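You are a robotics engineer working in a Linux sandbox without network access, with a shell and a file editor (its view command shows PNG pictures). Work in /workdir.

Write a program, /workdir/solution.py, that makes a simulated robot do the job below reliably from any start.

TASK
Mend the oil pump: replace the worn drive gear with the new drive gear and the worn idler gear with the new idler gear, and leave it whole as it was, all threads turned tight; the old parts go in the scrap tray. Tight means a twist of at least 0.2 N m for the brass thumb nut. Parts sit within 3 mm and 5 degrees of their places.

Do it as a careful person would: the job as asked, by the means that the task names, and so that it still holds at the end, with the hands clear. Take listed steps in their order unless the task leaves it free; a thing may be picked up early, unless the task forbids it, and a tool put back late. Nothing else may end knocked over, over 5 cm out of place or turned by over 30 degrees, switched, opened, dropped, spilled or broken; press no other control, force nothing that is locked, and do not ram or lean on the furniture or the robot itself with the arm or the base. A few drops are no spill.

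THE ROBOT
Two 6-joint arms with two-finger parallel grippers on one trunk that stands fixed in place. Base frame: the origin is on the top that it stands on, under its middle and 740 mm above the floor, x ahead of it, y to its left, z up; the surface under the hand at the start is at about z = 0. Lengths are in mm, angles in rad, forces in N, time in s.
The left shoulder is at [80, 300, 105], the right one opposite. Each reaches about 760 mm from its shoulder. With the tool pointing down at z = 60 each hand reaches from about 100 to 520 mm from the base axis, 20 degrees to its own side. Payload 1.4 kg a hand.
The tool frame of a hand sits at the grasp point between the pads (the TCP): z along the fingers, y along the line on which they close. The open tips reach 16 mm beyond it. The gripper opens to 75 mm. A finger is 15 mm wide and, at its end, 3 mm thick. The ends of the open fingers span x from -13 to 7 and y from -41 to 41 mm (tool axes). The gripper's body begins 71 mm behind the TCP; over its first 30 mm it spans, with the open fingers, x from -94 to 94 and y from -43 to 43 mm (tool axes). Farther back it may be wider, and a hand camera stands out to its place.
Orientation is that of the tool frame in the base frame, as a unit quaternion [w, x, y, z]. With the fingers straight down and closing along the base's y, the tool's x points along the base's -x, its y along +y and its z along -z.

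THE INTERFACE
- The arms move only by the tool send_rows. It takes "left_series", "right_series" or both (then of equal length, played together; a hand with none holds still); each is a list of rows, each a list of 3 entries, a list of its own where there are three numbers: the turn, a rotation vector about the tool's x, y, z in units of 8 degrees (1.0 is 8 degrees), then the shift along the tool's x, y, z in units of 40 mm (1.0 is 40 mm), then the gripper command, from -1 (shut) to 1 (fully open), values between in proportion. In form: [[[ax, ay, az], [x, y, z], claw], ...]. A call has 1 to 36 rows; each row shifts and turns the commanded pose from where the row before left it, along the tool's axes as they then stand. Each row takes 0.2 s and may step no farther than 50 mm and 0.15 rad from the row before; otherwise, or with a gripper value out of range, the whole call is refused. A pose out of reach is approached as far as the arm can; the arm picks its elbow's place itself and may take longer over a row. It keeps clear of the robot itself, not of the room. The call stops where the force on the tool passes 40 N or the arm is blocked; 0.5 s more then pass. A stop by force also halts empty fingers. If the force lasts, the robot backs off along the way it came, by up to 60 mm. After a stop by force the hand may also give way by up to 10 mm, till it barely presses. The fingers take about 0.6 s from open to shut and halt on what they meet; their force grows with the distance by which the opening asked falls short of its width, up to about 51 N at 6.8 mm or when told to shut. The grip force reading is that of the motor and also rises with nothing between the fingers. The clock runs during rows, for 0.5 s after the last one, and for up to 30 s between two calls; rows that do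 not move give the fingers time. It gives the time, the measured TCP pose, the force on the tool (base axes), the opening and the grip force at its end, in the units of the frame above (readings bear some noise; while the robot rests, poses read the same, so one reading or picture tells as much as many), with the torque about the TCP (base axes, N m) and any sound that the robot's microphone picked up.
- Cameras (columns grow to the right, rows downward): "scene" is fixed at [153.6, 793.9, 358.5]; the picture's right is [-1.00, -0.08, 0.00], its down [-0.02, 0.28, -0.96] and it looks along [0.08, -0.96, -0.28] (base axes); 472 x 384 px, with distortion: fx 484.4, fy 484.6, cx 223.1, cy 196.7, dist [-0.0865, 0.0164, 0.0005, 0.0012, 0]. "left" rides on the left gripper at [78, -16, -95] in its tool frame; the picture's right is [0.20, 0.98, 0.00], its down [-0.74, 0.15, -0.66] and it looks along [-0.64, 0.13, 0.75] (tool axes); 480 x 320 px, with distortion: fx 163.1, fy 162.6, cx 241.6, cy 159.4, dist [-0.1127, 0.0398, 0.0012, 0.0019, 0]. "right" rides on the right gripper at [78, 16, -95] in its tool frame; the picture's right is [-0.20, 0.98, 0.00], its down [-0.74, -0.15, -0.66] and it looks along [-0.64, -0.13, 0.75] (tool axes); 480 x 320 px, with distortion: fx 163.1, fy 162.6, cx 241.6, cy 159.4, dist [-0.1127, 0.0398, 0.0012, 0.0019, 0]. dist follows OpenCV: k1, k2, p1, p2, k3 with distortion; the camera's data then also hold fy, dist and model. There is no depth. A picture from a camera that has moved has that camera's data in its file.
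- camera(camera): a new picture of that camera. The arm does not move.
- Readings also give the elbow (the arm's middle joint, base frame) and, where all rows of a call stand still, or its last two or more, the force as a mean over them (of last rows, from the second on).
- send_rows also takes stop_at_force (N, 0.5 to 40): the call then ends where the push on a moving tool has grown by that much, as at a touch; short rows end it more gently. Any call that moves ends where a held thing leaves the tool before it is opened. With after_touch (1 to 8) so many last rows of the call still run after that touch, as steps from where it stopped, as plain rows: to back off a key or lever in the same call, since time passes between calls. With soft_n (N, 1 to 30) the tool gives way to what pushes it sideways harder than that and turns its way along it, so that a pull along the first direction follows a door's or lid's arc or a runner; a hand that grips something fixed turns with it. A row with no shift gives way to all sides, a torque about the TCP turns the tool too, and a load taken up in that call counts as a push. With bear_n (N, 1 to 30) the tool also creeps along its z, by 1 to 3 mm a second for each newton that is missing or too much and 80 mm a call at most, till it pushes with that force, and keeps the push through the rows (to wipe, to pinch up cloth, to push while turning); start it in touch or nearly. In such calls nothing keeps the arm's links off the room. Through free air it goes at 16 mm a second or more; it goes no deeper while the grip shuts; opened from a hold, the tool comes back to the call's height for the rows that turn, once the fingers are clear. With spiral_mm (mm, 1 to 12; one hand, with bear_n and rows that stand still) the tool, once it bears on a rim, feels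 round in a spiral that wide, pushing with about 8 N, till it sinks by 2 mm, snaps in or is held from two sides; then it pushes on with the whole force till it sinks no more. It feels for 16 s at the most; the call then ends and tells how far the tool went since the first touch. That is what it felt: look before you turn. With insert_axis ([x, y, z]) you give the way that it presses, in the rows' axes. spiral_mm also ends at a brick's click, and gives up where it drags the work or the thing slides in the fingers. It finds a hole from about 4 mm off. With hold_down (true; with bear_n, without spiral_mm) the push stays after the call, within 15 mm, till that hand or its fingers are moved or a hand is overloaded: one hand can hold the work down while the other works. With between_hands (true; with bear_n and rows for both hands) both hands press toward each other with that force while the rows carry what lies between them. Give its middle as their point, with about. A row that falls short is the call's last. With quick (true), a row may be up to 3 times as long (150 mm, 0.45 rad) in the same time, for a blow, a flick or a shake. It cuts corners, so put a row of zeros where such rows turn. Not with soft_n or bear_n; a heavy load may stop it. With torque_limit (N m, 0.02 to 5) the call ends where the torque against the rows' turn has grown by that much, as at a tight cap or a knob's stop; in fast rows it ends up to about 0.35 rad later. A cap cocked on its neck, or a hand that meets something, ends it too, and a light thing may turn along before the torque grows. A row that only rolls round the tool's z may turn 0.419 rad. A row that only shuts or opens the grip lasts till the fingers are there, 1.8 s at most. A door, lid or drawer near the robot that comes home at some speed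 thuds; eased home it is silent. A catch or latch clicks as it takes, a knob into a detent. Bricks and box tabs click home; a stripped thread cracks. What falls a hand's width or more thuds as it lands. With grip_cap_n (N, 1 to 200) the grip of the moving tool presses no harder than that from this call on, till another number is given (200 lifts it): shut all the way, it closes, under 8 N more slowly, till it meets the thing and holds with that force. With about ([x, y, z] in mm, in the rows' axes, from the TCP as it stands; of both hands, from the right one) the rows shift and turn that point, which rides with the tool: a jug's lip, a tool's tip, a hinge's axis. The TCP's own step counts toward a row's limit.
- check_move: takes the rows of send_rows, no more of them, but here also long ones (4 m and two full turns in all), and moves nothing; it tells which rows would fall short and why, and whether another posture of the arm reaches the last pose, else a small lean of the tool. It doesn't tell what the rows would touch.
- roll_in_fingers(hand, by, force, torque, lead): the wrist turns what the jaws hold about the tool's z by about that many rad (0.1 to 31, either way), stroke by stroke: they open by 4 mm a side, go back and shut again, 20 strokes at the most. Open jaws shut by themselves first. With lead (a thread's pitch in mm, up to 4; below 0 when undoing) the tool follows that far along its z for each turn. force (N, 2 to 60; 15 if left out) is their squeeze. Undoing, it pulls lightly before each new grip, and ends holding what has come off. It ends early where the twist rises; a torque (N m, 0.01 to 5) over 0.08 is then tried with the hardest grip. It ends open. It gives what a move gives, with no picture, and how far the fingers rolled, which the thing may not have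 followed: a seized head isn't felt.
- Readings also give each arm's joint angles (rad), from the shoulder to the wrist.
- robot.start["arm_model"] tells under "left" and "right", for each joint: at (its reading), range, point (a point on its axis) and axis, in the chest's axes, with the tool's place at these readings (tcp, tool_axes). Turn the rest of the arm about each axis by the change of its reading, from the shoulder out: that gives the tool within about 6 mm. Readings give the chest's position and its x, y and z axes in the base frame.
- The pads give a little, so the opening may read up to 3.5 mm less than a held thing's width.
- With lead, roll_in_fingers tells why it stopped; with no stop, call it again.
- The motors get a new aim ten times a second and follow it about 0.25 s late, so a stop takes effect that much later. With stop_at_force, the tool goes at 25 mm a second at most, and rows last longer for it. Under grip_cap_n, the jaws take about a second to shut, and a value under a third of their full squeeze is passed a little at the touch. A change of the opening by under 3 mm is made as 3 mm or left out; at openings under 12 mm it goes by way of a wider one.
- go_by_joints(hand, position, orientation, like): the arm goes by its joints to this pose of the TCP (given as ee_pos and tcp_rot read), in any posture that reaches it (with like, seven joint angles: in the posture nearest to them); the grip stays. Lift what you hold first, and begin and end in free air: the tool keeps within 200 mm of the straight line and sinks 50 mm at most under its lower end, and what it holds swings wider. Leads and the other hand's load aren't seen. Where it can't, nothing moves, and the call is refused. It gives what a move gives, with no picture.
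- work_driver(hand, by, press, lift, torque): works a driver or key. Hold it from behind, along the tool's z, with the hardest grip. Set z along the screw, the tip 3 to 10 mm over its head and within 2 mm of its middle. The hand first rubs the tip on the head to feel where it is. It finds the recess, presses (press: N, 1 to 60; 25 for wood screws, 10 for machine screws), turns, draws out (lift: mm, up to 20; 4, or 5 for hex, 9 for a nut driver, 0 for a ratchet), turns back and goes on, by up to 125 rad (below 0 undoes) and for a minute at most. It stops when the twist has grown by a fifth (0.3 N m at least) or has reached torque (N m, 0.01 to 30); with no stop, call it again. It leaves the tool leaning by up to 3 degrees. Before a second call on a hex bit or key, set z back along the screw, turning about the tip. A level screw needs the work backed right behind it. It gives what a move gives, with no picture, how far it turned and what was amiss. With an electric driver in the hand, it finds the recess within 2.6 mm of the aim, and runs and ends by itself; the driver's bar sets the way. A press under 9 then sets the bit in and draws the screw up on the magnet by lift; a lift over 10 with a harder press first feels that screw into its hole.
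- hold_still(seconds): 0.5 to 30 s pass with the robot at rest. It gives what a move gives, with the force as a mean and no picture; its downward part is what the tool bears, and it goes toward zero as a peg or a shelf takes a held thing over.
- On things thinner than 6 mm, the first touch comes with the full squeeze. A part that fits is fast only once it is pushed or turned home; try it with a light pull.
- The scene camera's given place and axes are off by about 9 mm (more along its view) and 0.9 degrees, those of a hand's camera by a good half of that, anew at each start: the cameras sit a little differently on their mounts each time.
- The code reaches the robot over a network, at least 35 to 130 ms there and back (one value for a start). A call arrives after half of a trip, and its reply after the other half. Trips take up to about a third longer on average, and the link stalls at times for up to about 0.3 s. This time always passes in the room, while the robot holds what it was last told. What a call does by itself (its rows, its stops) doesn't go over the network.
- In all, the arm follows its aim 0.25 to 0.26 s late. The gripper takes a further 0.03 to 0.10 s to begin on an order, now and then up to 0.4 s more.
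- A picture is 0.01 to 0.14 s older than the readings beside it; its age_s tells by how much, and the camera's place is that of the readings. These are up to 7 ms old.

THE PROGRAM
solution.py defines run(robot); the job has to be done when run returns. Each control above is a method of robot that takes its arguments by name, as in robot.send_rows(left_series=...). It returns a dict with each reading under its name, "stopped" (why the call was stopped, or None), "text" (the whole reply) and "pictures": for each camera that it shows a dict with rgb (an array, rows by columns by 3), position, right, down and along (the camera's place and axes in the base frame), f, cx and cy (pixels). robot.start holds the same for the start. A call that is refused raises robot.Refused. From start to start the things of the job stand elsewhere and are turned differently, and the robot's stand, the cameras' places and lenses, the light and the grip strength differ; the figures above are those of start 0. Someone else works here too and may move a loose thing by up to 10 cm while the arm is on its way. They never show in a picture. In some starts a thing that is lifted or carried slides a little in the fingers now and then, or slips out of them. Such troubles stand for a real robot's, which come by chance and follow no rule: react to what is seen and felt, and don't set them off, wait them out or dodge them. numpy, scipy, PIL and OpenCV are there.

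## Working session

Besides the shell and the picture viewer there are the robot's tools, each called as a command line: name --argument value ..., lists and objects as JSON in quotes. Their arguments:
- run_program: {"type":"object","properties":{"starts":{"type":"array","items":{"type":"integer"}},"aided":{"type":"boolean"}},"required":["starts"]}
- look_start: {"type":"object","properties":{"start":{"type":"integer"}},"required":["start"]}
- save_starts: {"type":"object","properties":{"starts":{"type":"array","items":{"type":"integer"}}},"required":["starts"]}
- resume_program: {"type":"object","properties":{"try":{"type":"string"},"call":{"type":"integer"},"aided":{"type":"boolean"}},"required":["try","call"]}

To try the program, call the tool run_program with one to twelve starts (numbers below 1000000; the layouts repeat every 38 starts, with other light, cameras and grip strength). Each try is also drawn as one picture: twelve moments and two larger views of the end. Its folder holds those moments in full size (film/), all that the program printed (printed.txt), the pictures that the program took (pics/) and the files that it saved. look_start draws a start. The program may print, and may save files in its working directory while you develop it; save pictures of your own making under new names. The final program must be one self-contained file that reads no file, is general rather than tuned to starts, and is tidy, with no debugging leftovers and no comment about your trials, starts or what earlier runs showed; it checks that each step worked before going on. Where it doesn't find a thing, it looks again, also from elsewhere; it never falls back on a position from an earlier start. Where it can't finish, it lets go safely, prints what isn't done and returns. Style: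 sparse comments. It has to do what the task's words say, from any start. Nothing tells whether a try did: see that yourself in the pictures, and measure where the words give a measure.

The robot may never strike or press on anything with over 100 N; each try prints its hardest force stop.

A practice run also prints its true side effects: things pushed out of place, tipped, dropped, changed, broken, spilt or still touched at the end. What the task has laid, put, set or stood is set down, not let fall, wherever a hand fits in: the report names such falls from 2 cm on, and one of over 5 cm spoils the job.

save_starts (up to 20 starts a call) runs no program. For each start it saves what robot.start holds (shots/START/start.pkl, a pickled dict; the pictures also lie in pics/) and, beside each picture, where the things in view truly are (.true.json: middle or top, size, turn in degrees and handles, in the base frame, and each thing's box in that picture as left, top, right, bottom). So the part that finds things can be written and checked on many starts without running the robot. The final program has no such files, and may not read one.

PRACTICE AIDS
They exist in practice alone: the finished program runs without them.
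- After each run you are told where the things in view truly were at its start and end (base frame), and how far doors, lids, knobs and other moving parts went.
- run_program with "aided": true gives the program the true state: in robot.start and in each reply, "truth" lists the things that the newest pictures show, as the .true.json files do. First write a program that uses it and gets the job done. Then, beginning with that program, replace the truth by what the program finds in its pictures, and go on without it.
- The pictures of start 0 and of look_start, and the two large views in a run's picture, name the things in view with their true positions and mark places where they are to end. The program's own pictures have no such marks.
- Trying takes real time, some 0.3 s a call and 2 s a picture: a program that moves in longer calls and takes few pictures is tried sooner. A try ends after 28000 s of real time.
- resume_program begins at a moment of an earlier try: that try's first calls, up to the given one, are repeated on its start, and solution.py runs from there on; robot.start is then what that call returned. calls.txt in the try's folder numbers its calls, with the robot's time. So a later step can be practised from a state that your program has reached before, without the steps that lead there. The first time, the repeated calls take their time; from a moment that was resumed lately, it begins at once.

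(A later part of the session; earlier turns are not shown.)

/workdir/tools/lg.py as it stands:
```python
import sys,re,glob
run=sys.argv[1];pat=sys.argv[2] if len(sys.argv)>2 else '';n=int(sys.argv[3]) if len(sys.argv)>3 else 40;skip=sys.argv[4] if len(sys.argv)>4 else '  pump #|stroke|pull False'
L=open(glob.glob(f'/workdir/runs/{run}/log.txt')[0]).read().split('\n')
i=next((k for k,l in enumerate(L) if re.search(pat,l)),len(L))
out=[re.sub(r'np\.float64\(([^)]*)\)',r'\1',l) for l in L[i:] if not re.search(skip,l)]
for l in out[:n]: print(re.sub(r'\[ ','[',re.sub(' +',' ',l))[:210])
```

```bash
cd /workdir && python3 tools/lg.py 046_start80 "cover slipped" 48 | cut -c1-190
```

```text
[392 703] PRINT Trying to put the cover on: the cover slipped out
[415 752] judge #99 cover [432. -312. 0.] 1 1.8s spare 0.35 [0.71 0.67 0.62] [427. -334. 7.] tilt 1 [0. 0. 0. 0.]
[415 752] FOUND [('cover', array([427., -334., 7.]), 1, 'NoneType', 'T[424.0, -342.0] z0.0 y-110.0 t0')]
[415 752] choose cover ('right', 0.0, 0.0, 54.0, 0, 0) 0.2s
[418 762] sight #100 cover 0.68 [426.2 -334.3 -3.1 -0.4 0.9 160.7] d [-0.5 0.2 0.2] T[424.0, -342.0] z0.0 y-110.0 t0
[421 765] sight #101 cover 0.70 [425.8 -334.2 -3.2 -0.3 1. 160.7] d [-0.4 0.1 -0.1] T[424.0, -342.0] z0.0 y-110.0 t0
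[423 767] sight #102 cover 0.67 [425.8 -333.9 -3. -0.1 1.1 160.7] d [0. 0.2 0.2] T[424.0, -342.0] z0.0 y-110.0 t0
[424 769] closed cover 53.5 [0.6 -0.8 -0. ]
[426 771] held #103 0.67 [-0.4 -0. 18.5] d [0. 0. 0. 0.1 -0.2 -0. ] at [426.8 -334.9 32.5 0.3 1.1 160.6] w 53.5 T[424.0, -343.0] z35.0 y-110.0 t0
[429 783] held #104 0.67 [-0. -0.1 18.5] d [0.4 -0.1 0. 0.1 0.6 0.1] at [322.7 -141.3 124.7 -0.5 0.4 0.2] w 53.5 T[322.0, -149.0] z124.0 y89.0 t1
[432 785] held #105 0.67 [0. -0.1 18.3] d [0. -0. -0.2 0.1 0.1 -0. ] at [321.1 -139.6 114.3 -0.3 -0.5 1.1] w 53.5 T[321.0, -147.0] z114.0 y91.0 t1
[438 794] press [0.5 -0.4 20.5 -0.3 -0.2 -0. ] [0.7 1.2 0.4]
[439 796] press [0.2 0.7 16.2 -1.6 -1.4 -0. ] [0.1 0.6 18.9]
[442 800] held #106 0.67 [0. -0.1 18.3] d [0. 0. -0. 0.1 -0.1 -0. ] at [321.8 -141.3 114.2 -0.8 -0.7 0.7] w 53.5 T[322.0, -149.0] z113.0 y90.0 t1
[444 803] press [0.3 0.6 21.7 -0.3 -0.3 -0.2] [0.3 -0.7 -0.6]
[445 806] press [0.8 0.3 16.4 -1.4 -1.1 0.1] [0.3 2.6 18.6]
[448 809] held #107 0.68 [-0. -0.1 18.3] d [-0. 0. 0. 0. -0.1 -0. ] at [321.4 -141.3 113.8 -0.5 -0.6 0.5] w 53.5 T[321.0, -149.0] z113.0 y90.0 t1
[454 818] press [0.7 -0.1 20. -0.2 -0.2 -0.1] [1.8 1.7 0.3]
[455 821] press [0.5 0.5 15.9 -1.5 -1.3 -0.1] [-0.6 1.2 19. ]
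[458 824] held #108 0.67 [-0. -0.1 18.3] d [-0. -0. -0. 0. -0.1 0. ] at [321.4 -141.5 113.5 -0.5 -0.5 0.7] w 53.5 T[321.0, -149.0] z113.0 y90.0 t1
[464 833] press [0.9 0.1 22.6 -0.1 -0.2 -0.2] [-0.6 0.2 0.2]
[465 835] press [0.2 1.5 16.4 -1.4 -0.8 0.2] [0.3 2.2 19.5]
[468 838] held #109 0.66 [0. -0.1 18.2] d [0. -0. -0.1 -0.1 -0. 0. ] at [319.8 -141.2 114. -0.2 -0.7 0.5] w 53.5 T[319.0, -149.0] z113.0 y90.0 t1
[474 847] press [0.9 -0.4 21.3 -0.2 -0.1 -0.1] [-1.5 0.1 -0.8]
[475 849] press [0.5 0.7 16.5 -0.8 -0.9 0.1] [0. 2.3 18.5]
[478 852] held #110 0.68 [-0. -0.1 18.2] d [-0. 0. -0. -0. -0.1 0. ] at [320.8 -141.9 114.1 -0.4 -0.5 0.4] w 53.5 T[320.0, -150.0] z113.0 y90.0 t1
[480 856] press [0.1 0.3 21.5 -0.1 -0.2 -0.2] [-0.3 0.5 -0.3]
[481 859] press [0.5 0.4 16.4 -1. -1. -0.1] [0.8 2.1 18.5]
[482 860] PRINT Trying to put the cover on: the cover does not go on
[482 860] put right (array([108. , -96. , 0. , 0. , 0. , -38.9]), 0)
[484 864] held #111 0.64 [-0.3 -0.1 18.7] d [-0.3 -0. 0.4 -0. -0.4 -0.1] at [108.3 -95.7 37.4 -0.3 -0.7 -39.2] w 53.5 T[110.0, -102.0] z35.0 y50.0 t1
[486 868] let go [108.7 -94.6 1.5 -0.2 -0.4 -38.7] [-0.1 -1.2 12.6]
[490 872] sight #112 cover 0.65 [108.8 -94.5 1.9 -0.1 -0.6 -38.4] d [0.7 0.4 -0.3] T[110.0, -102.0] z0.0 y51.0 t0
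[517 956] judge #119 cover [96. -112. 0.] 1 1.5s spare 0.37 [0.66 0.71 0.71] [110. -95. 10.] tilt 1 [0. 0. 0. 0.]
[517 956] FOUND [('cover', array([110., -95., 10.]), 1, 'NoneType', 'T[110.0, -102.0] z0.0 y51.0 t0')]
[517 956] choose cover ('right', 3.14, 0.0, 54.0, 0, 0) 0.1s
[520 963] sight #120 cover 0.64 [109. -94.2 1.4 0.2 -0.9 141.4] d [-0.9 0.8 1.7] T[110.0, -102.0] z0.0 y51.0 t0
[523 966] sight #121 cover 0.65 [108.1 -94.1 1.5 0.1 -1. 141.7] d [-0.8 0.1 0.1] T[110.0, -102.0] z0.0 y51.0 t0
[525 968] sight #122 cover 0.66 [107.8 -94.1 1.7 0.1 -0.9 141.6] d [-0.3 -0. 0.2] T[110.0, -102.0] z0.0 y51.0 t0
[526 970] closed cover 53.5 [0.3 0.2 0.2]
[528 972] held #123 0.65 [-0.7 -0.1 18.8] d [0.1 -0.1 0.1 -0.1 0.2 0. ] at [108.9 -93.2 37.4 0.1 -1. 141.5] w 53.5 T[111.0, -100.0] z35.0 y51.0 t0
[530 979] held #124 0.31 0.69 0.52 0.70 [-0.2 -0.2 24.7] d [0.5 -0. 5.9 0.2 -0.6 0.2] at [319.1 -146.8 118.7 0.6 1.4 0.7] w 53.2 T[318.0, -155.0] z117.0 y-90.0 t2
[533 982] held #125 0.70 [-0.4 -0.3 24.4] d [-0.2 -0.1 -0.2 0.1 -0.7 0. ] at [320. -143.7 113.7 0.2 1.1 0.7] w 53.2 T[319.0, -151.0] z113.0 y-90.0 t1
[537 988] press [-0.4 1.1 19.2 0.2 0.3 0.1] [0.2 -0.2 0.3]
[538 991] press [0.6 -0.1 -0.4 0.3 0.1 -0.4] [1.1 -0.3 10.2]
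[539 992] let go [320.9 -142.3 69.3 0.3 0.1 0.5] [0.8 1.5 -0.8]
[543 996] inspect 0.68 484 [0.6 -0.1 0.8 0.1 0.3 -0.1]
[543 996] STEP screw a thumb nut tight
```

```bash
cd /workdir && wc -l src/*.py && cat src/a_geometry.py src/b_vision.py src/c_shapes.py
```

```text
   112 src/a_geometry.py
   230 src/b_vision.py
   188 src/c_shapes.py
   346 src/d_arm.py
   155 src/e_parts.py
   251 src/f_search.py
   213 src/g_shop.py
   174 src/h_finding.py
   197 src/i_handling.py
   382 src/j_job.py
  2248 total
"""Mends the oil pump: nuts and cover off, worn gears to the scrap tray, new gears in, cover and nuts on.

The arms are soft and their readings coarse, so every precise step is steered by fitting the edges
of the parts' shapes to the hand cameras' pictures. Lengths are in mm, angles in rad.
"""
import itertools
import re
from collections import namedtuple
from contextlib import suppress
from functools import cached_property, lru_cache
from operator import itemgetter

import cv2
import numpy as np
from scipy.spatial.distance import cdist
from scipy.spatial.transform import Rotation

inv = np.linalg.inv
norm = np.linalg.norm
rad = np.radians
by_score = itemgetter(0)
UP = np.array([0.0, 0.0, 1.0])


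class Trouble(Exception):
    """A step could not be done."""


class Missing(Trouble):
    """A thing is nowhere to be seen."""


# ---------------------------------------------------------------- poses

def rot(vector):
    return cv2.Rodrigues(np.asarray(vector, float))[0]


def rotvec(m):
    axis = np.array([m[2, 1] - m[1, 2], m[0, 2] - m[2, 0], m[1, 0] - m[0, 1]])
    size, cosine = norm(axis), m[0, 0] + m[1, 1] + m[2, 2] - 1
    if cosine < -1.9:
        return Rotation.from_matrix(m).as_rotvec()
    return axis * np.arctan2(size, cosine) / max(size, 1e-12)


def frame(place=(0, 0, 0), axes=None):
    pose = np.eye(4)
    pose[:3, 3] = place
    if axes is not None:
        pose[:3, :3] = axes
    return pose


def spin(angle):
    return rot([0, 0, angle])


def upright(place, yaw=0.0):
    return frame(place, spin(yaw))


def yaw_of(pose):
    return np.arctan2(pose[1, 0] - pose[0, 1], pose[0, 0] + pose[1, 1])


def tilt_of(pose):
    return np.arccos(np.clip(pose[2, 2], -1, 1))


def wrap(angle, period=2 * np.pi):
    return (angle + period / 2) % period - period / 2


def apply(pose, points):
    return np.asarray(points, float) @ pose[:3, :3].T + pose[:3, 3]


def shifted(pose, by):
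    return frame(by) @ pose


def nudged(pose, step):
    """The pose shifted by step[:3] and turned about its own origin by step[3:], both in outer axes."""
    return frame(pose[:3, 3] + step[:3], rot(step[3:]) @ pose[:3, :3])


def gap(start, end):
    """The step that nudges start onto end."""
    return np.r_[end[:3, 3] - start[:3, 3], rotvec(end[:3, :3] @ start[:3, :3].T)]


def unit(vectors):
    return vectors / np.maximum(norm(vectors, axis=-1, keepdims=True), 1e-9)


def cross_matrix(v):
    return np.array([[0, -v[2], v[1]], [v[2], 0, -v[0]], [-v[1], v[0], 0]])


def beads(start, end, first, last):
    """Balls (centre, radius) along a line, their radius going from first to last."""
    count = int(norm(np.subtract(end, start)) / (0.35 * (first + last))) + 2
    return np.linspace([*start, first], [*end, last], count)


def carried(pose, balls):
    return np.c_[apply(pose, balls[:, :3]), balls[:, 3]]


def grid(*axes):
    return np.stack(np.meshgrid(*axes, indexing="ij"), -1).astype(float)

# ---------------------------------------------------------------- pictures and edge fitting

ANY, BRASS, YELLOW_IN, YELLOW_OUT, DARK_IN, RED_IN = range(6)


class Picture:
    """A picture as three maps (light, yellow, red) with its lens and the camera's pose."""

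    def __init__(self, raw, pose=None):
        self.rgb = np.asarray(raw["rgb"])
        r, g, b = np.moveaxis(self.rgb.astype(np.float32), 2, 0)
        total = r + g + b + 30
        self.maps = np.dstack([2 * np.sqrt(total / 300), 2 * (r + g - 2 * b) / total, 3 * (r - g) / total])
        self.focal = np.array([raw["f"], raw.get("fy", raw["f"])], float)
        self.centre = np.array([raw["cx"], raw["cy"]], float)
        self.dist = np.array(raw.get("dist", [0] * 5), float)
        self.size = np.array(self.rgb.shape[1::-1])
        if pose is None:
            u, _, v = np.linalg.svd(np.array([raw["right"], raw["down"], raw["along"]]).T)
            pose = frame(raw["position"], u @ v)
        self.pose = pose
        self.hand = []

    @property
    def eye(self):
        return self.pose[:3, 3]

    @cached_property
    def grain(self):
        """The direction across the edge at each pixel, as a doubled angle; short where the picture is plain."""
        down, right = np.gradient(cv2.GaussianBlur(self.maps, (0, 0), 0.6), axis=(0, 1))
        xx, yy, xy = (right * right).sum(2), (down * down).sum(2), (right * down).sum(2)
        return np.dstack([xx - yy, 2 * xy]) / (xx + yy + 3 * np.percentile(xx + yy, 30) + 0.01 ** 2)[..., None]

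    def project(self, points):
        """Pixels of points; those behind the camera or far to its side land outside the picture."""
        local = (np.asarray(points, float) - self.eye) @ self.pose[:3, :3]
        depth = np.maximum(local[..., 2], 1e-3)
        x, y = local[..., 0] / depth, local[..., 1] / depth
        k1, k2, p1, p2 = self.dist[:4]
        r = np.minimum(x * x + y * y, 4.0)
        s = 1 + k1 * r + k2 * r * r
        bent = np.stack([x * s + 2 * p1 * x * y + p2 * r + 2 * p2 * np.minimum(x * x, 4),
                         y * s + 2 * p2 * x * y + p1 * r + 2 * p1 * np.minimum(y * y, 4)], -1)
        pixels = bent * self.focal + self.centre
        return np.where((local[..., 2:] > 5) & (np.abs(x) + np.abs(y) < 5)[..., None], pixels, -999.0)

    def rays(self, pixels):
        lens = np.array([[self.focal[0], 0, self.centre[0]], [0, self.focal[1], self.centre[1]], [0, 0, 1]])
        flat = cv2.undistortPointsIter(np.asarray(pixels, float).reshape(-1, 1, 2), lens, self.dist, None, None,
                                       (3, 30, 1e-7)).reshape(-1, 2)
        return np.c_[flat, np.ones(len(flat))] @ self.pose[:3, :3].T

    def on_level(self, pixels, z):
        rays = self.rays(pixels)
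        return self.eye + rays * ((z - self.eye[2]) / np.minimum(rays[:, 2], -1e-3))[:, None]

    def shows(self, pixels, border=3):
        return ((pixels > border) & (pixels < self.size - 1 - border)).all(-1)

    def read(self, pixels, image=None):
        image = self.maps if image is None else image
        flat = np.asarray(pixels, np.float32).reshape(-1, 2)
        rows = -(-len(flat) // 1024)
        padded = np.zeros((rows * 1024, 2), np.float32)
        padded[:len(flat)] = flat
        values = cv2.remap(image, padded.reshape(rows, 1024, 2), None, cv2.INTER_LINEAR,
                           borderMode=cv2.BORDER_REPLICATE)
        return values.reshape(rows * 1024, -1)[:len(flat)].reshape(np.shape(pixels)[:-1] + image.shape[2:])

    def uncovered(self, balls):
        """A map that is 1 where none of the balls (centre, radius) shows."""
        pixels = grid(np.arange(1.5, self.size[1], 4), np.arange(1.5, self.size[0], 4))[..., ::-1]
        centres = balls[:, :3] - self.eye
        reach = (centres ** 2).sum(1) - balls[:, 3] ** 2
        covered = (unit(self.rays(pixels)) @ centres[reach > 0].T > np.sqrt(reach[reach > 0])).any(1)
        free = cv2.erode((~covered).reshape(pixels.shape[:2]).astype(np.float32), np.ones((3, 3)))
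        return cv2.resize(free, tuple(self.size))


class Edges:
    """Points on edges, each with the edge's direction (inside to its left) and its kind."""

    def __init__(self, points, along, outward, kind):
        self.points, self.along, self.outward = (np.asarray(a, float) for a in (points, along, outward))
        self.kind = np.broadcast_to(kind, len(self.points))

    @staticmethod
    def join(parts):
        return Edges(*(np.concatenate([getattr(p, key) for p in parts])
                       for key in ("points", "along", "outward", "kind")))

    @staticmethod
    def line(corners, outward, kind, spacing=2.0):
        corners = np.asarray(corners, float)
        length = np.r_[0, np.cumsum(norm(np.diff(corners, axis=0), axis=1))]
        count = max(1, round(length[-1] / spacing))
        at = (np.arange(count) + 0.5) * length[-1] / count

        def sample(s):
            return np.stack([np.interp(s, length, c) for c in corners.T], -1)

        along = unit(sample(at + 0.3) - sample(at - 0.3))
        out = np.cross(along, UP) if outward is None else np.broadcast_to(outward, along.shape)
        return Edges(sample(at), along, out, kind)

    def __len__(self):
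        return len(self.points)

    def __getitem__(self, which):
        return Edges(self.points[which], self.along[which], self.outward[which], self.kind[which])

    def moved(self, pose):
        axes = pose[:3, :3].T
        return Edges(apply(pose, self.points), self.along @ axes, self.outward @ axes, self.kind)

    def in_picture(self, picture):
        """Pixels and outward normals."""
        pixels = picture.project(self.points)
        along = unit(picture.project(self.points + 0.1 * self.along) - pixels)
        normals = along[:, ::-1] * [1, -1]
        side = ((picture.project(self.points + 0.1 * self.outward) - pixels) * normals).sum(1)
        return pixels, normals * np.where(side < 0, -1, 1)[:, None]


def contrast(change, kind):
    """How much a change of the maps from inside to outside looks like an edge of that kind."""
    light, yellow, red = np.moveaxis(change, -1, 0)
    plain = np.sqrt(light ** 2 + 0.5 * yellow ** 2 + 0.5 * red ** 2)
    return np.select([kind == BRASS, kind == YELLOW_IN, kind == YELLOW_OUT, kind == DARK_IN, kind == RED_IN],
                     [np.maximum(-yellow, 0.5 * plain), -yellow, yellow, light, -red], plain).clip(0)


def seek(picture, pixels, normals, kind, reach):
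    """Offset along each normal to the best edge within reach, and that edge's contrast."""
    steps = np.arange(-reach - 1.5, reach + 1.51, 0.5)
    line = pixels[:, None] + steps[:, None] * normals[:, None]
    across = 0.7 * normals[:, None, ::-1] * [1, -1]
    profile = (picture.read(line - across) + picture.read(line + across)) / 2
    strength = contrast(profile[:, 4:] - profile[:, :-4], kind[:, None])
    before, here, after = strength[:, :-2], strength[:, 1:-1], strength[:, 2:]
    steps = steps[3:-3]
    peaks = np.where((here >= before) & (here > after), here, 0)
    best = (np.sqrt(peaks) * np.exp(-0.5 * (steps / reach) ** 2)).argmax(1)
    rows = np.arange(len(best))
    before, here, after = before[rows, best], here[rows, best], after[rows, best]
    fine = 0.25 * (after - before) / np.maximum(2 * here - before - after, 1e-6)
    return steps[best] + fine.clip(-0.3, 0.3), peaks[rows, best]


class Fit:
    """A fitted pose, the information on it (as of nudged) and the share of its edges that were found."""

    def __init__(self, pose, information, support, count):
        self.pose, self.information, self.support, self.count = pose, information, support, count


def fit_edges(pose, views, spread, reaches=(4, 3, 2, 1.5, 1.5)):
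    """Fits a pose to edges. views: (picture, function of the pose that gives the visible edges in its frame).

    spread is the covariance of the first guess.
    """
    guess, prior = pose, inv(spread)
    information, found, count, shown = np.zeros((6, 6)), 0.0, 0, None
    for turn, reach in enumerate(reaches):
        if turn % 2 == 0:
            shown = [edges(pose) for _, edges in views]
        slopes, offsets, weights = [np.zeros((0, 6))], [np.zeros(0)], [np.zeros(0)]
        for (picture, _), local in zip(views, shown):
            if not len(local):
                continue
            edges = local.moved(pose)
            pixels, normals = edges.in_picture(picture)
            offset, strength = seek(picture, pixels, normals, edges.kind, reach)
            pull = np.stack([((picture.project(edges.points + 0.1 * e) - pixels) * normals).sum(1) / 0.1
                             for e in np.eye(3)], -1)
            slopes.append(np.c_[pull, np.cross(edges.points - pose[:3, 3], pull)])
            offsets.append(offset)
            weights.append((strength / 0.2 - 0.15).clip(0, 1) * picture.shows(pixels))
        slope, offset, weight = np.concatenate(slopes), np.concatenate(offsets), np.concatenate(weights)
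        step, back = np.zeros(6), gap(pose, guess)
        for scale in (reach, 0.5 * reach, 0.35 * reach, 0.35 * reach):
            trust = weight / (1 + ((offset - slope @ step) / scale) ** 2) ** 2
            information = (slope.T * trust) @ slope / (0.8 * reach) ** 2
            step = np.linalg.solve(information + prior, (slope.T * trust) @ offset / (0.8 * reach) ** 2 + prior @ back)
        pose = nudged(pose, step)
        count = len(offset)
        found = (np.minimum(3 * weight, 1) * (np.abs(offset - slope @ step) < 0.8)).sum()
    return Fit(pose, information, found / max(count, 1), count)


def doubled(normals):
    x, y = normals.T
    return np.c_[x * x - y * y, 2 * x * y]


def agreement(picture, pixels, normals):
    return (picture.read(pixels, picture.grain) * doubled(normals)).sum(-1) * picture.shows(pixels)


def likeness(pose, view):
    """How well a picture's edges run along those of a view: near 0 by chance, 1 at best."""
    edges = view[1](pose).moved(pose)
    return agreement(view[0], *edges.in_picture(view[0])).sum() / max(len(edges), 40) if len(edges) else 0.0


def slide(pose, view, reach):
    """The pose, moved across the line of sight by up to reach, at which a view's edges show best."""
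    picture, edges = view[0], view[1](pose).moved(pose)
    if len(edges) < 10:
        return pose
    edges = edges[::1 + len(edges) // 300]
    pixels, normals = edges.in_picture(picture)
    middle = edges.points.mean(0)
    centre, depth = picture.project(middle), (middle - picture.eye) @ picture.pose[:3, 2]
    span = int(reach * picture.focal[0] / depth) + 1
    steps = np.linspace(-span, span, min(2 * span + 1, 41))
    shifts = np.array(list(itertools.product(steps, steps)))
    at, across = pixels + shifts[:, None], normals * (0.6 + steps[1] - steps[0])
    strength = contrast(picture.read(at + across) - picture.read(at - across), edges.kind)
    score = (np.minimum(strength, 0.4) * np.where(edges.kind == ANY, 0.6, 1) * picture.shows(at)).sum(1)
    best = shifts[(score * (1 - 0.1 * (norm(shifts, axis=1) / span) ** 2)).argmax()]
    return shifted(pose, picture.eye + depth * picture.rays(centre + best)[0] - middle)


def spread_of(shift, turn):
    """A covariance from standard deviations in mm and degrees."""
    return np.diag(np.r_[np.broadcast_to(shift, 3), rad(np.broadcast_to(turn, 3))] ** 2 + 1e-12)


# ---------------------------------------------------------------- shapes

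def disc(radius, x=0.0, y=0.0):
    a = np.linspace(0, 2 * np.pi, 48, endpoint=False)
    return np.c_[x + radius * np.cos(a), y + radius * np.sin(a)]


def box(x0, x1, y0, y1):
    return np.array([[x0, y0], [x1, y0], [x1, y1], [x0, y1]], float)


def hull(*outlines):
    return cv2.convexHull(np.vstack(outlines).astype(np.float32))[:, 0].astype(float)


def rim(outline, z, kind=ANY, spacing=2.0):
    closed = np.vstack([outline, outline[:1]])
    return Edges.line(np.c_[closed, np.full(len(closed), z)], None, kind, spacing)


class Shape:
    """Upright prisms (outline, foot, top, kind of its outline or None), further rims, and holes (outline, floor)."""

    GRID = 0.25

    def __init__(self, prisms, rims=(), holes=(), spacing=1.5):
        self.prisms, self.rims = prisms, list(rims)
        self.ends = [(rim(outline, z, kind, spacing), outward) for outline, foot, top, kind in prisms
                     if kind is not None for z, outward in ((top, 1), (foot, -1))]
        self.solids = [(rim(hull(outline), 0, spacing=6), foot, top) for outline, foot, top, _ in prisms]
        self.hollows = [(rim(outline, 0, spacing=6), floor) for outline, floor in holes]
        self.cloud = np.vstack([side.points + z * UP for side, *ends in self.solids for z in ends])
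        corners = np.vstack([p[0] for p in prisms])
        self.low = np.r_[corners.min(0) - 2, min(p[1] for p in prisms)]
        self.high = np.r_[corners.max(0) + 2, max(p[2] for p in prisms)]
        cells = tuple(np.ceil((self.high - self.low)[1::-1] / self.GRID).astype(int) + 1)
        self.foot, self.top = np.full(cells, 1e3, np.float32), np.full(cells, -1e3, np.float32)
        for outline, foot, top, _ in prisms:
            inside = self.raster(outline)
            self.foot[inside] = np.minimum(self.foot[inside], foot)
            self.top[inside] = np.maximum(self.top[inside], top)
        for outline, floor in holes:
            inside = self.raster(outline)
            self.top[inside] = np.minimum(self.top[inside], floor)
        kernel = cv2.getStructuringElement(cv2.MORPH_ELLIPSE, (5, 5))
        self.top, self.foot = cv2.erode(self.top, kernel) - 0.3, cv2.dilate(self.foot, kernel) - 0.01

    def raster(self, outline):
        mask = np.zeros(self.top.shape, np.uint8)
        cv2.fillPoly(mask, [np.round((outline - self.low[:2]) / self.GRID * 16).astype(np.int32)], 1, shift=4)
        return mask > 0

    def holds(self, points):
        i = ((points[..., 0] - self.low[0]) / self.GRID + 0.5).clip(0, self.top.shape[1] - 1).astype(int)
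        j = ((points[..., 1] - self.low[1]) / self.GRID + 0.5).clip(0, self.top.shape[0] - 1).astype(int)
        return (points[..., 2] < self.top[j, i]) & (points[..., 2] > self.foot[j, i])

    def distance(self, points):
        """About how far points are from the shape, below 0 inside it."""
        def beyond(side):
            return (points @ side.outward.T - (side.points * side.outward).sum(1)).max(1)

        least = np.inf
        for side, foot, top in self.solids:
            across, above = beyond(side), np.maximum(foot - points[:, 2], points[:, 2] - top)
            least = np.minimum(least, np.hypot(across.clip(0), above.clip(0)) + np.maximum(across, above).clip(None, 0))
        for side, floor in self.hollows:
            least = np.maximum(least, np.minimum(-beyond(side), points[:, 2] - floor))
        return least

    def edges(self, eye):
        """Rims, and the upright lines where flanks turn away from the eye."""
        parts = list(self.rims)
        for edges, outward in self.ends:
            flank = ((eye - edges.points) * edges.outward).sum(1) > 0
            face = (eye[2] - edges.points[0, 2]) * outward > 0
            parts.append(edges[flank | face if edges.kind[0] == ANY else flank ^ face])
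        for outline, foot, top, kind in self.prisms:
            if kind is None:
                continue
            sides = np.roll(outline, -1, 0) - outline
            normals = unit(sides[:, ::-1] * [1, -1])
            facing = ((eye[:2] - outline) * normals).sum(1) > 0
            convex = (np.roll(normals, 1, 0) * sides).sum(1) < 0
            for i in np.flatnonzero((facing != np.roll(facing, 1)) & convex):
                ends = [[*outline[i], foot + 0.7], [*outline[i], top - 0.7]]
                parts.append(Edges.line(ends, [*(normals[i] + normals[i - 1]), 0], kind, 1.5))
        return Edges.join(parts)


def clearance(balls, shapes):
    """The least distance from balls (centre, radius) to shapes (shape, pose), up to 40."""
    least = 40.0
    for shape, pose in shapes:
        local = apply(inv(pose), balls[:, :3])
        near = norm(np.maximum(shape.low - local, local - shape.high).clip(0), axis=1) - balls[:, 3] < least
        if near.any():
            least = min(least, (shape.distance(local[near]) - balls[near, 3]).min())
    return least


def hidden(points, eye, shape, pose):
    """Which points a shape at that pose hides from the eye."""
    back = inv(pose)
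    points, eye = apply(back, points), apply(back, eye)
    ray = eye - points
    ray[np.abs(ray) < 1e-6] = 1e-6
    a, b = (shape.low - points) / ray, (shape.high - points) / ray
    enter, leave = np.minimum(a, b).max(1).clip(0), np.maximum(a, b).min(1).clip(None, 1)
    result = np.zeros(len(points), bool)
    through = np.flatnonzero(leave > enter)
    if len(through):
        at = enter[through, None] + (leave - enter)[through, None] * np.linspace(0, 1, 70) ** 1.5
        result[through] = shape.holds(points[through, None] + at[..., None] * ray[through, None]).any(1)
    return result


class Finger:
    """The finger on the +y side of the tool, its pad at y = 0."""

    Z = np.array([14.7, 6.7, -1.3, -7.3, -16.3, -31.3, -43.3, -62.0, -75.0])
    OUTER = np.array([2.68, 4.18, 5.64, 6.48, 9.12, 15.54, 20.5, 27.0, 27.0])
    INNER = np.array([0.0, 0.17, 0.26, 0.69, 1.27, 2.21, 3.07, 4.0, 4.0])
    BACK = np.array([-4.0, -12.3, -19.3, -24.8, -33.2, -46.9, -58.5, -100.0, -100.0])
    FRONT = 6.2
    TIP = np.r_[np.c_[BACK, 0 * Z, Z][:4], [[FRONT, 0, Z[0]]]]
    low, high = np.array([-100.0, -0.5, -75.0]), np.array([8.0, 29.0, 16.0])

    @classmethod
    def holds(cls, points):
        x, y, z = np.moveaxis(points, -1, 0)
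        outer, inner, back = (np.interp(-z, -cls.Z, side) for side in (cls.OUTER, cls.INNER, cls.BACK))
        return (x < cls.FRONT + 1.5) & (x > back - 1.5) & (y > inner - 0.5) & (y < outer + 1.5)

    @classmethod
    def poses(cls, width):
        return [frame([0, side * width / 2, 0], np.diag([1.0, side, 1.0])) for side in (1, -1)]

    @classmethod
    def outline(cls, width, eye):
        """The edges of both fingers against the bench, in the tool's frame."""
        z, parts = cls.Z[:7], []
        for side, pose in zip((1, -1), cls.poses(width)):
            lines = [Edges.line(np.c_[cls.FRONT + 0 * z, cls.OUTER[:7], z], [0, 1, 0], DARK_IN, 1.5),
                     Edges.line([[cls.FRONT, 0.5, z[0]], [cls.FRONT, 2.2, z[0]]], UP, DARK_IN, 0.8)]
            if width / 2 - side * eye[1] > 12:
                lines.append(Edges.line(np.c_[cls.BACK[:7], cls.INNER[:7], z], [0, -1, 0], DARK_IN, 1.5))
            parts.append(Edges.join(lines).moved(pose))
        return Edges.join(parts)


@lru_cache
def hand_balls(width):
    """Balls (centre, radius) that fill the hand, in the tool's frame."""
    parts = [beads([x, -24, -91], [x, 24, -91], 22, 22) for x in (-75, -55, -35, -15)]
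    parts += [beads([-44, 0, -110], [-44, 0, -170], 35, 35), beads([-84, 0, -166], [-44, 0, -240], 45, 45),
              beads([0, 0, -140], [60, 0, -135], 14, 14), beads([90, -22, -110], [90, 22, -110], 20, 20)]
    for z in (14, 11, 8, 4.5, 1, -3, -7, -12, -18, -25, -33, -43, -55, -66):
        outer, inner, back = (np.interp(-z, -Finger.Z, side) for side in (Finger.OUTER, Finger.INNER, Finger.BACK))
        r = (outer - inner) / 2
        row = beads([Finger.FRONT - r, inner + r, z], [max(back, -94) + r, inner + r, z], 1.5 * r, 1.5 * r)
        parts += [carried(at, np.c_[row[:, :3], np.full(len(row), r)]) for at in Finger.poses(width)]
    return np.vstack(parts)


def visible(picture, edges, others):
    """Which of these edges show, with others (shape, pose) and the picture's own hand about."""
    shown = picture.shows(picture.project(edges.points))
    for shape, pose in list(others) + picture.hand:
        index = np.flatnonzero(shown)
        shown[index] = ~hidden(edges.points[index], picture.eye, shape, pose)
    return shown


def view_of(picture, parts, others=()):
    """A view for fit_edges of parts (shape, pose in the fitted frame) among others (shape, pose)."""

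    def edges(pose):
        placed = [(shape, pose @ inner) for shape, inner in parts]
        local = Edges.join([shape.edges(apply(inv(at), picture.eye)).moved(inner)
                            for (shape, at), (_, inner) in zip(placed, parts)])
        local = local[visible(picture, local.moved(pose), placed + list(others))]
        pixels = picture.project(apply(pose, local.points)).round() @ [1, 1000]
        return local[np.sort(np.unique(pixels, return_index=True)[1])]

    return picture, edges
```

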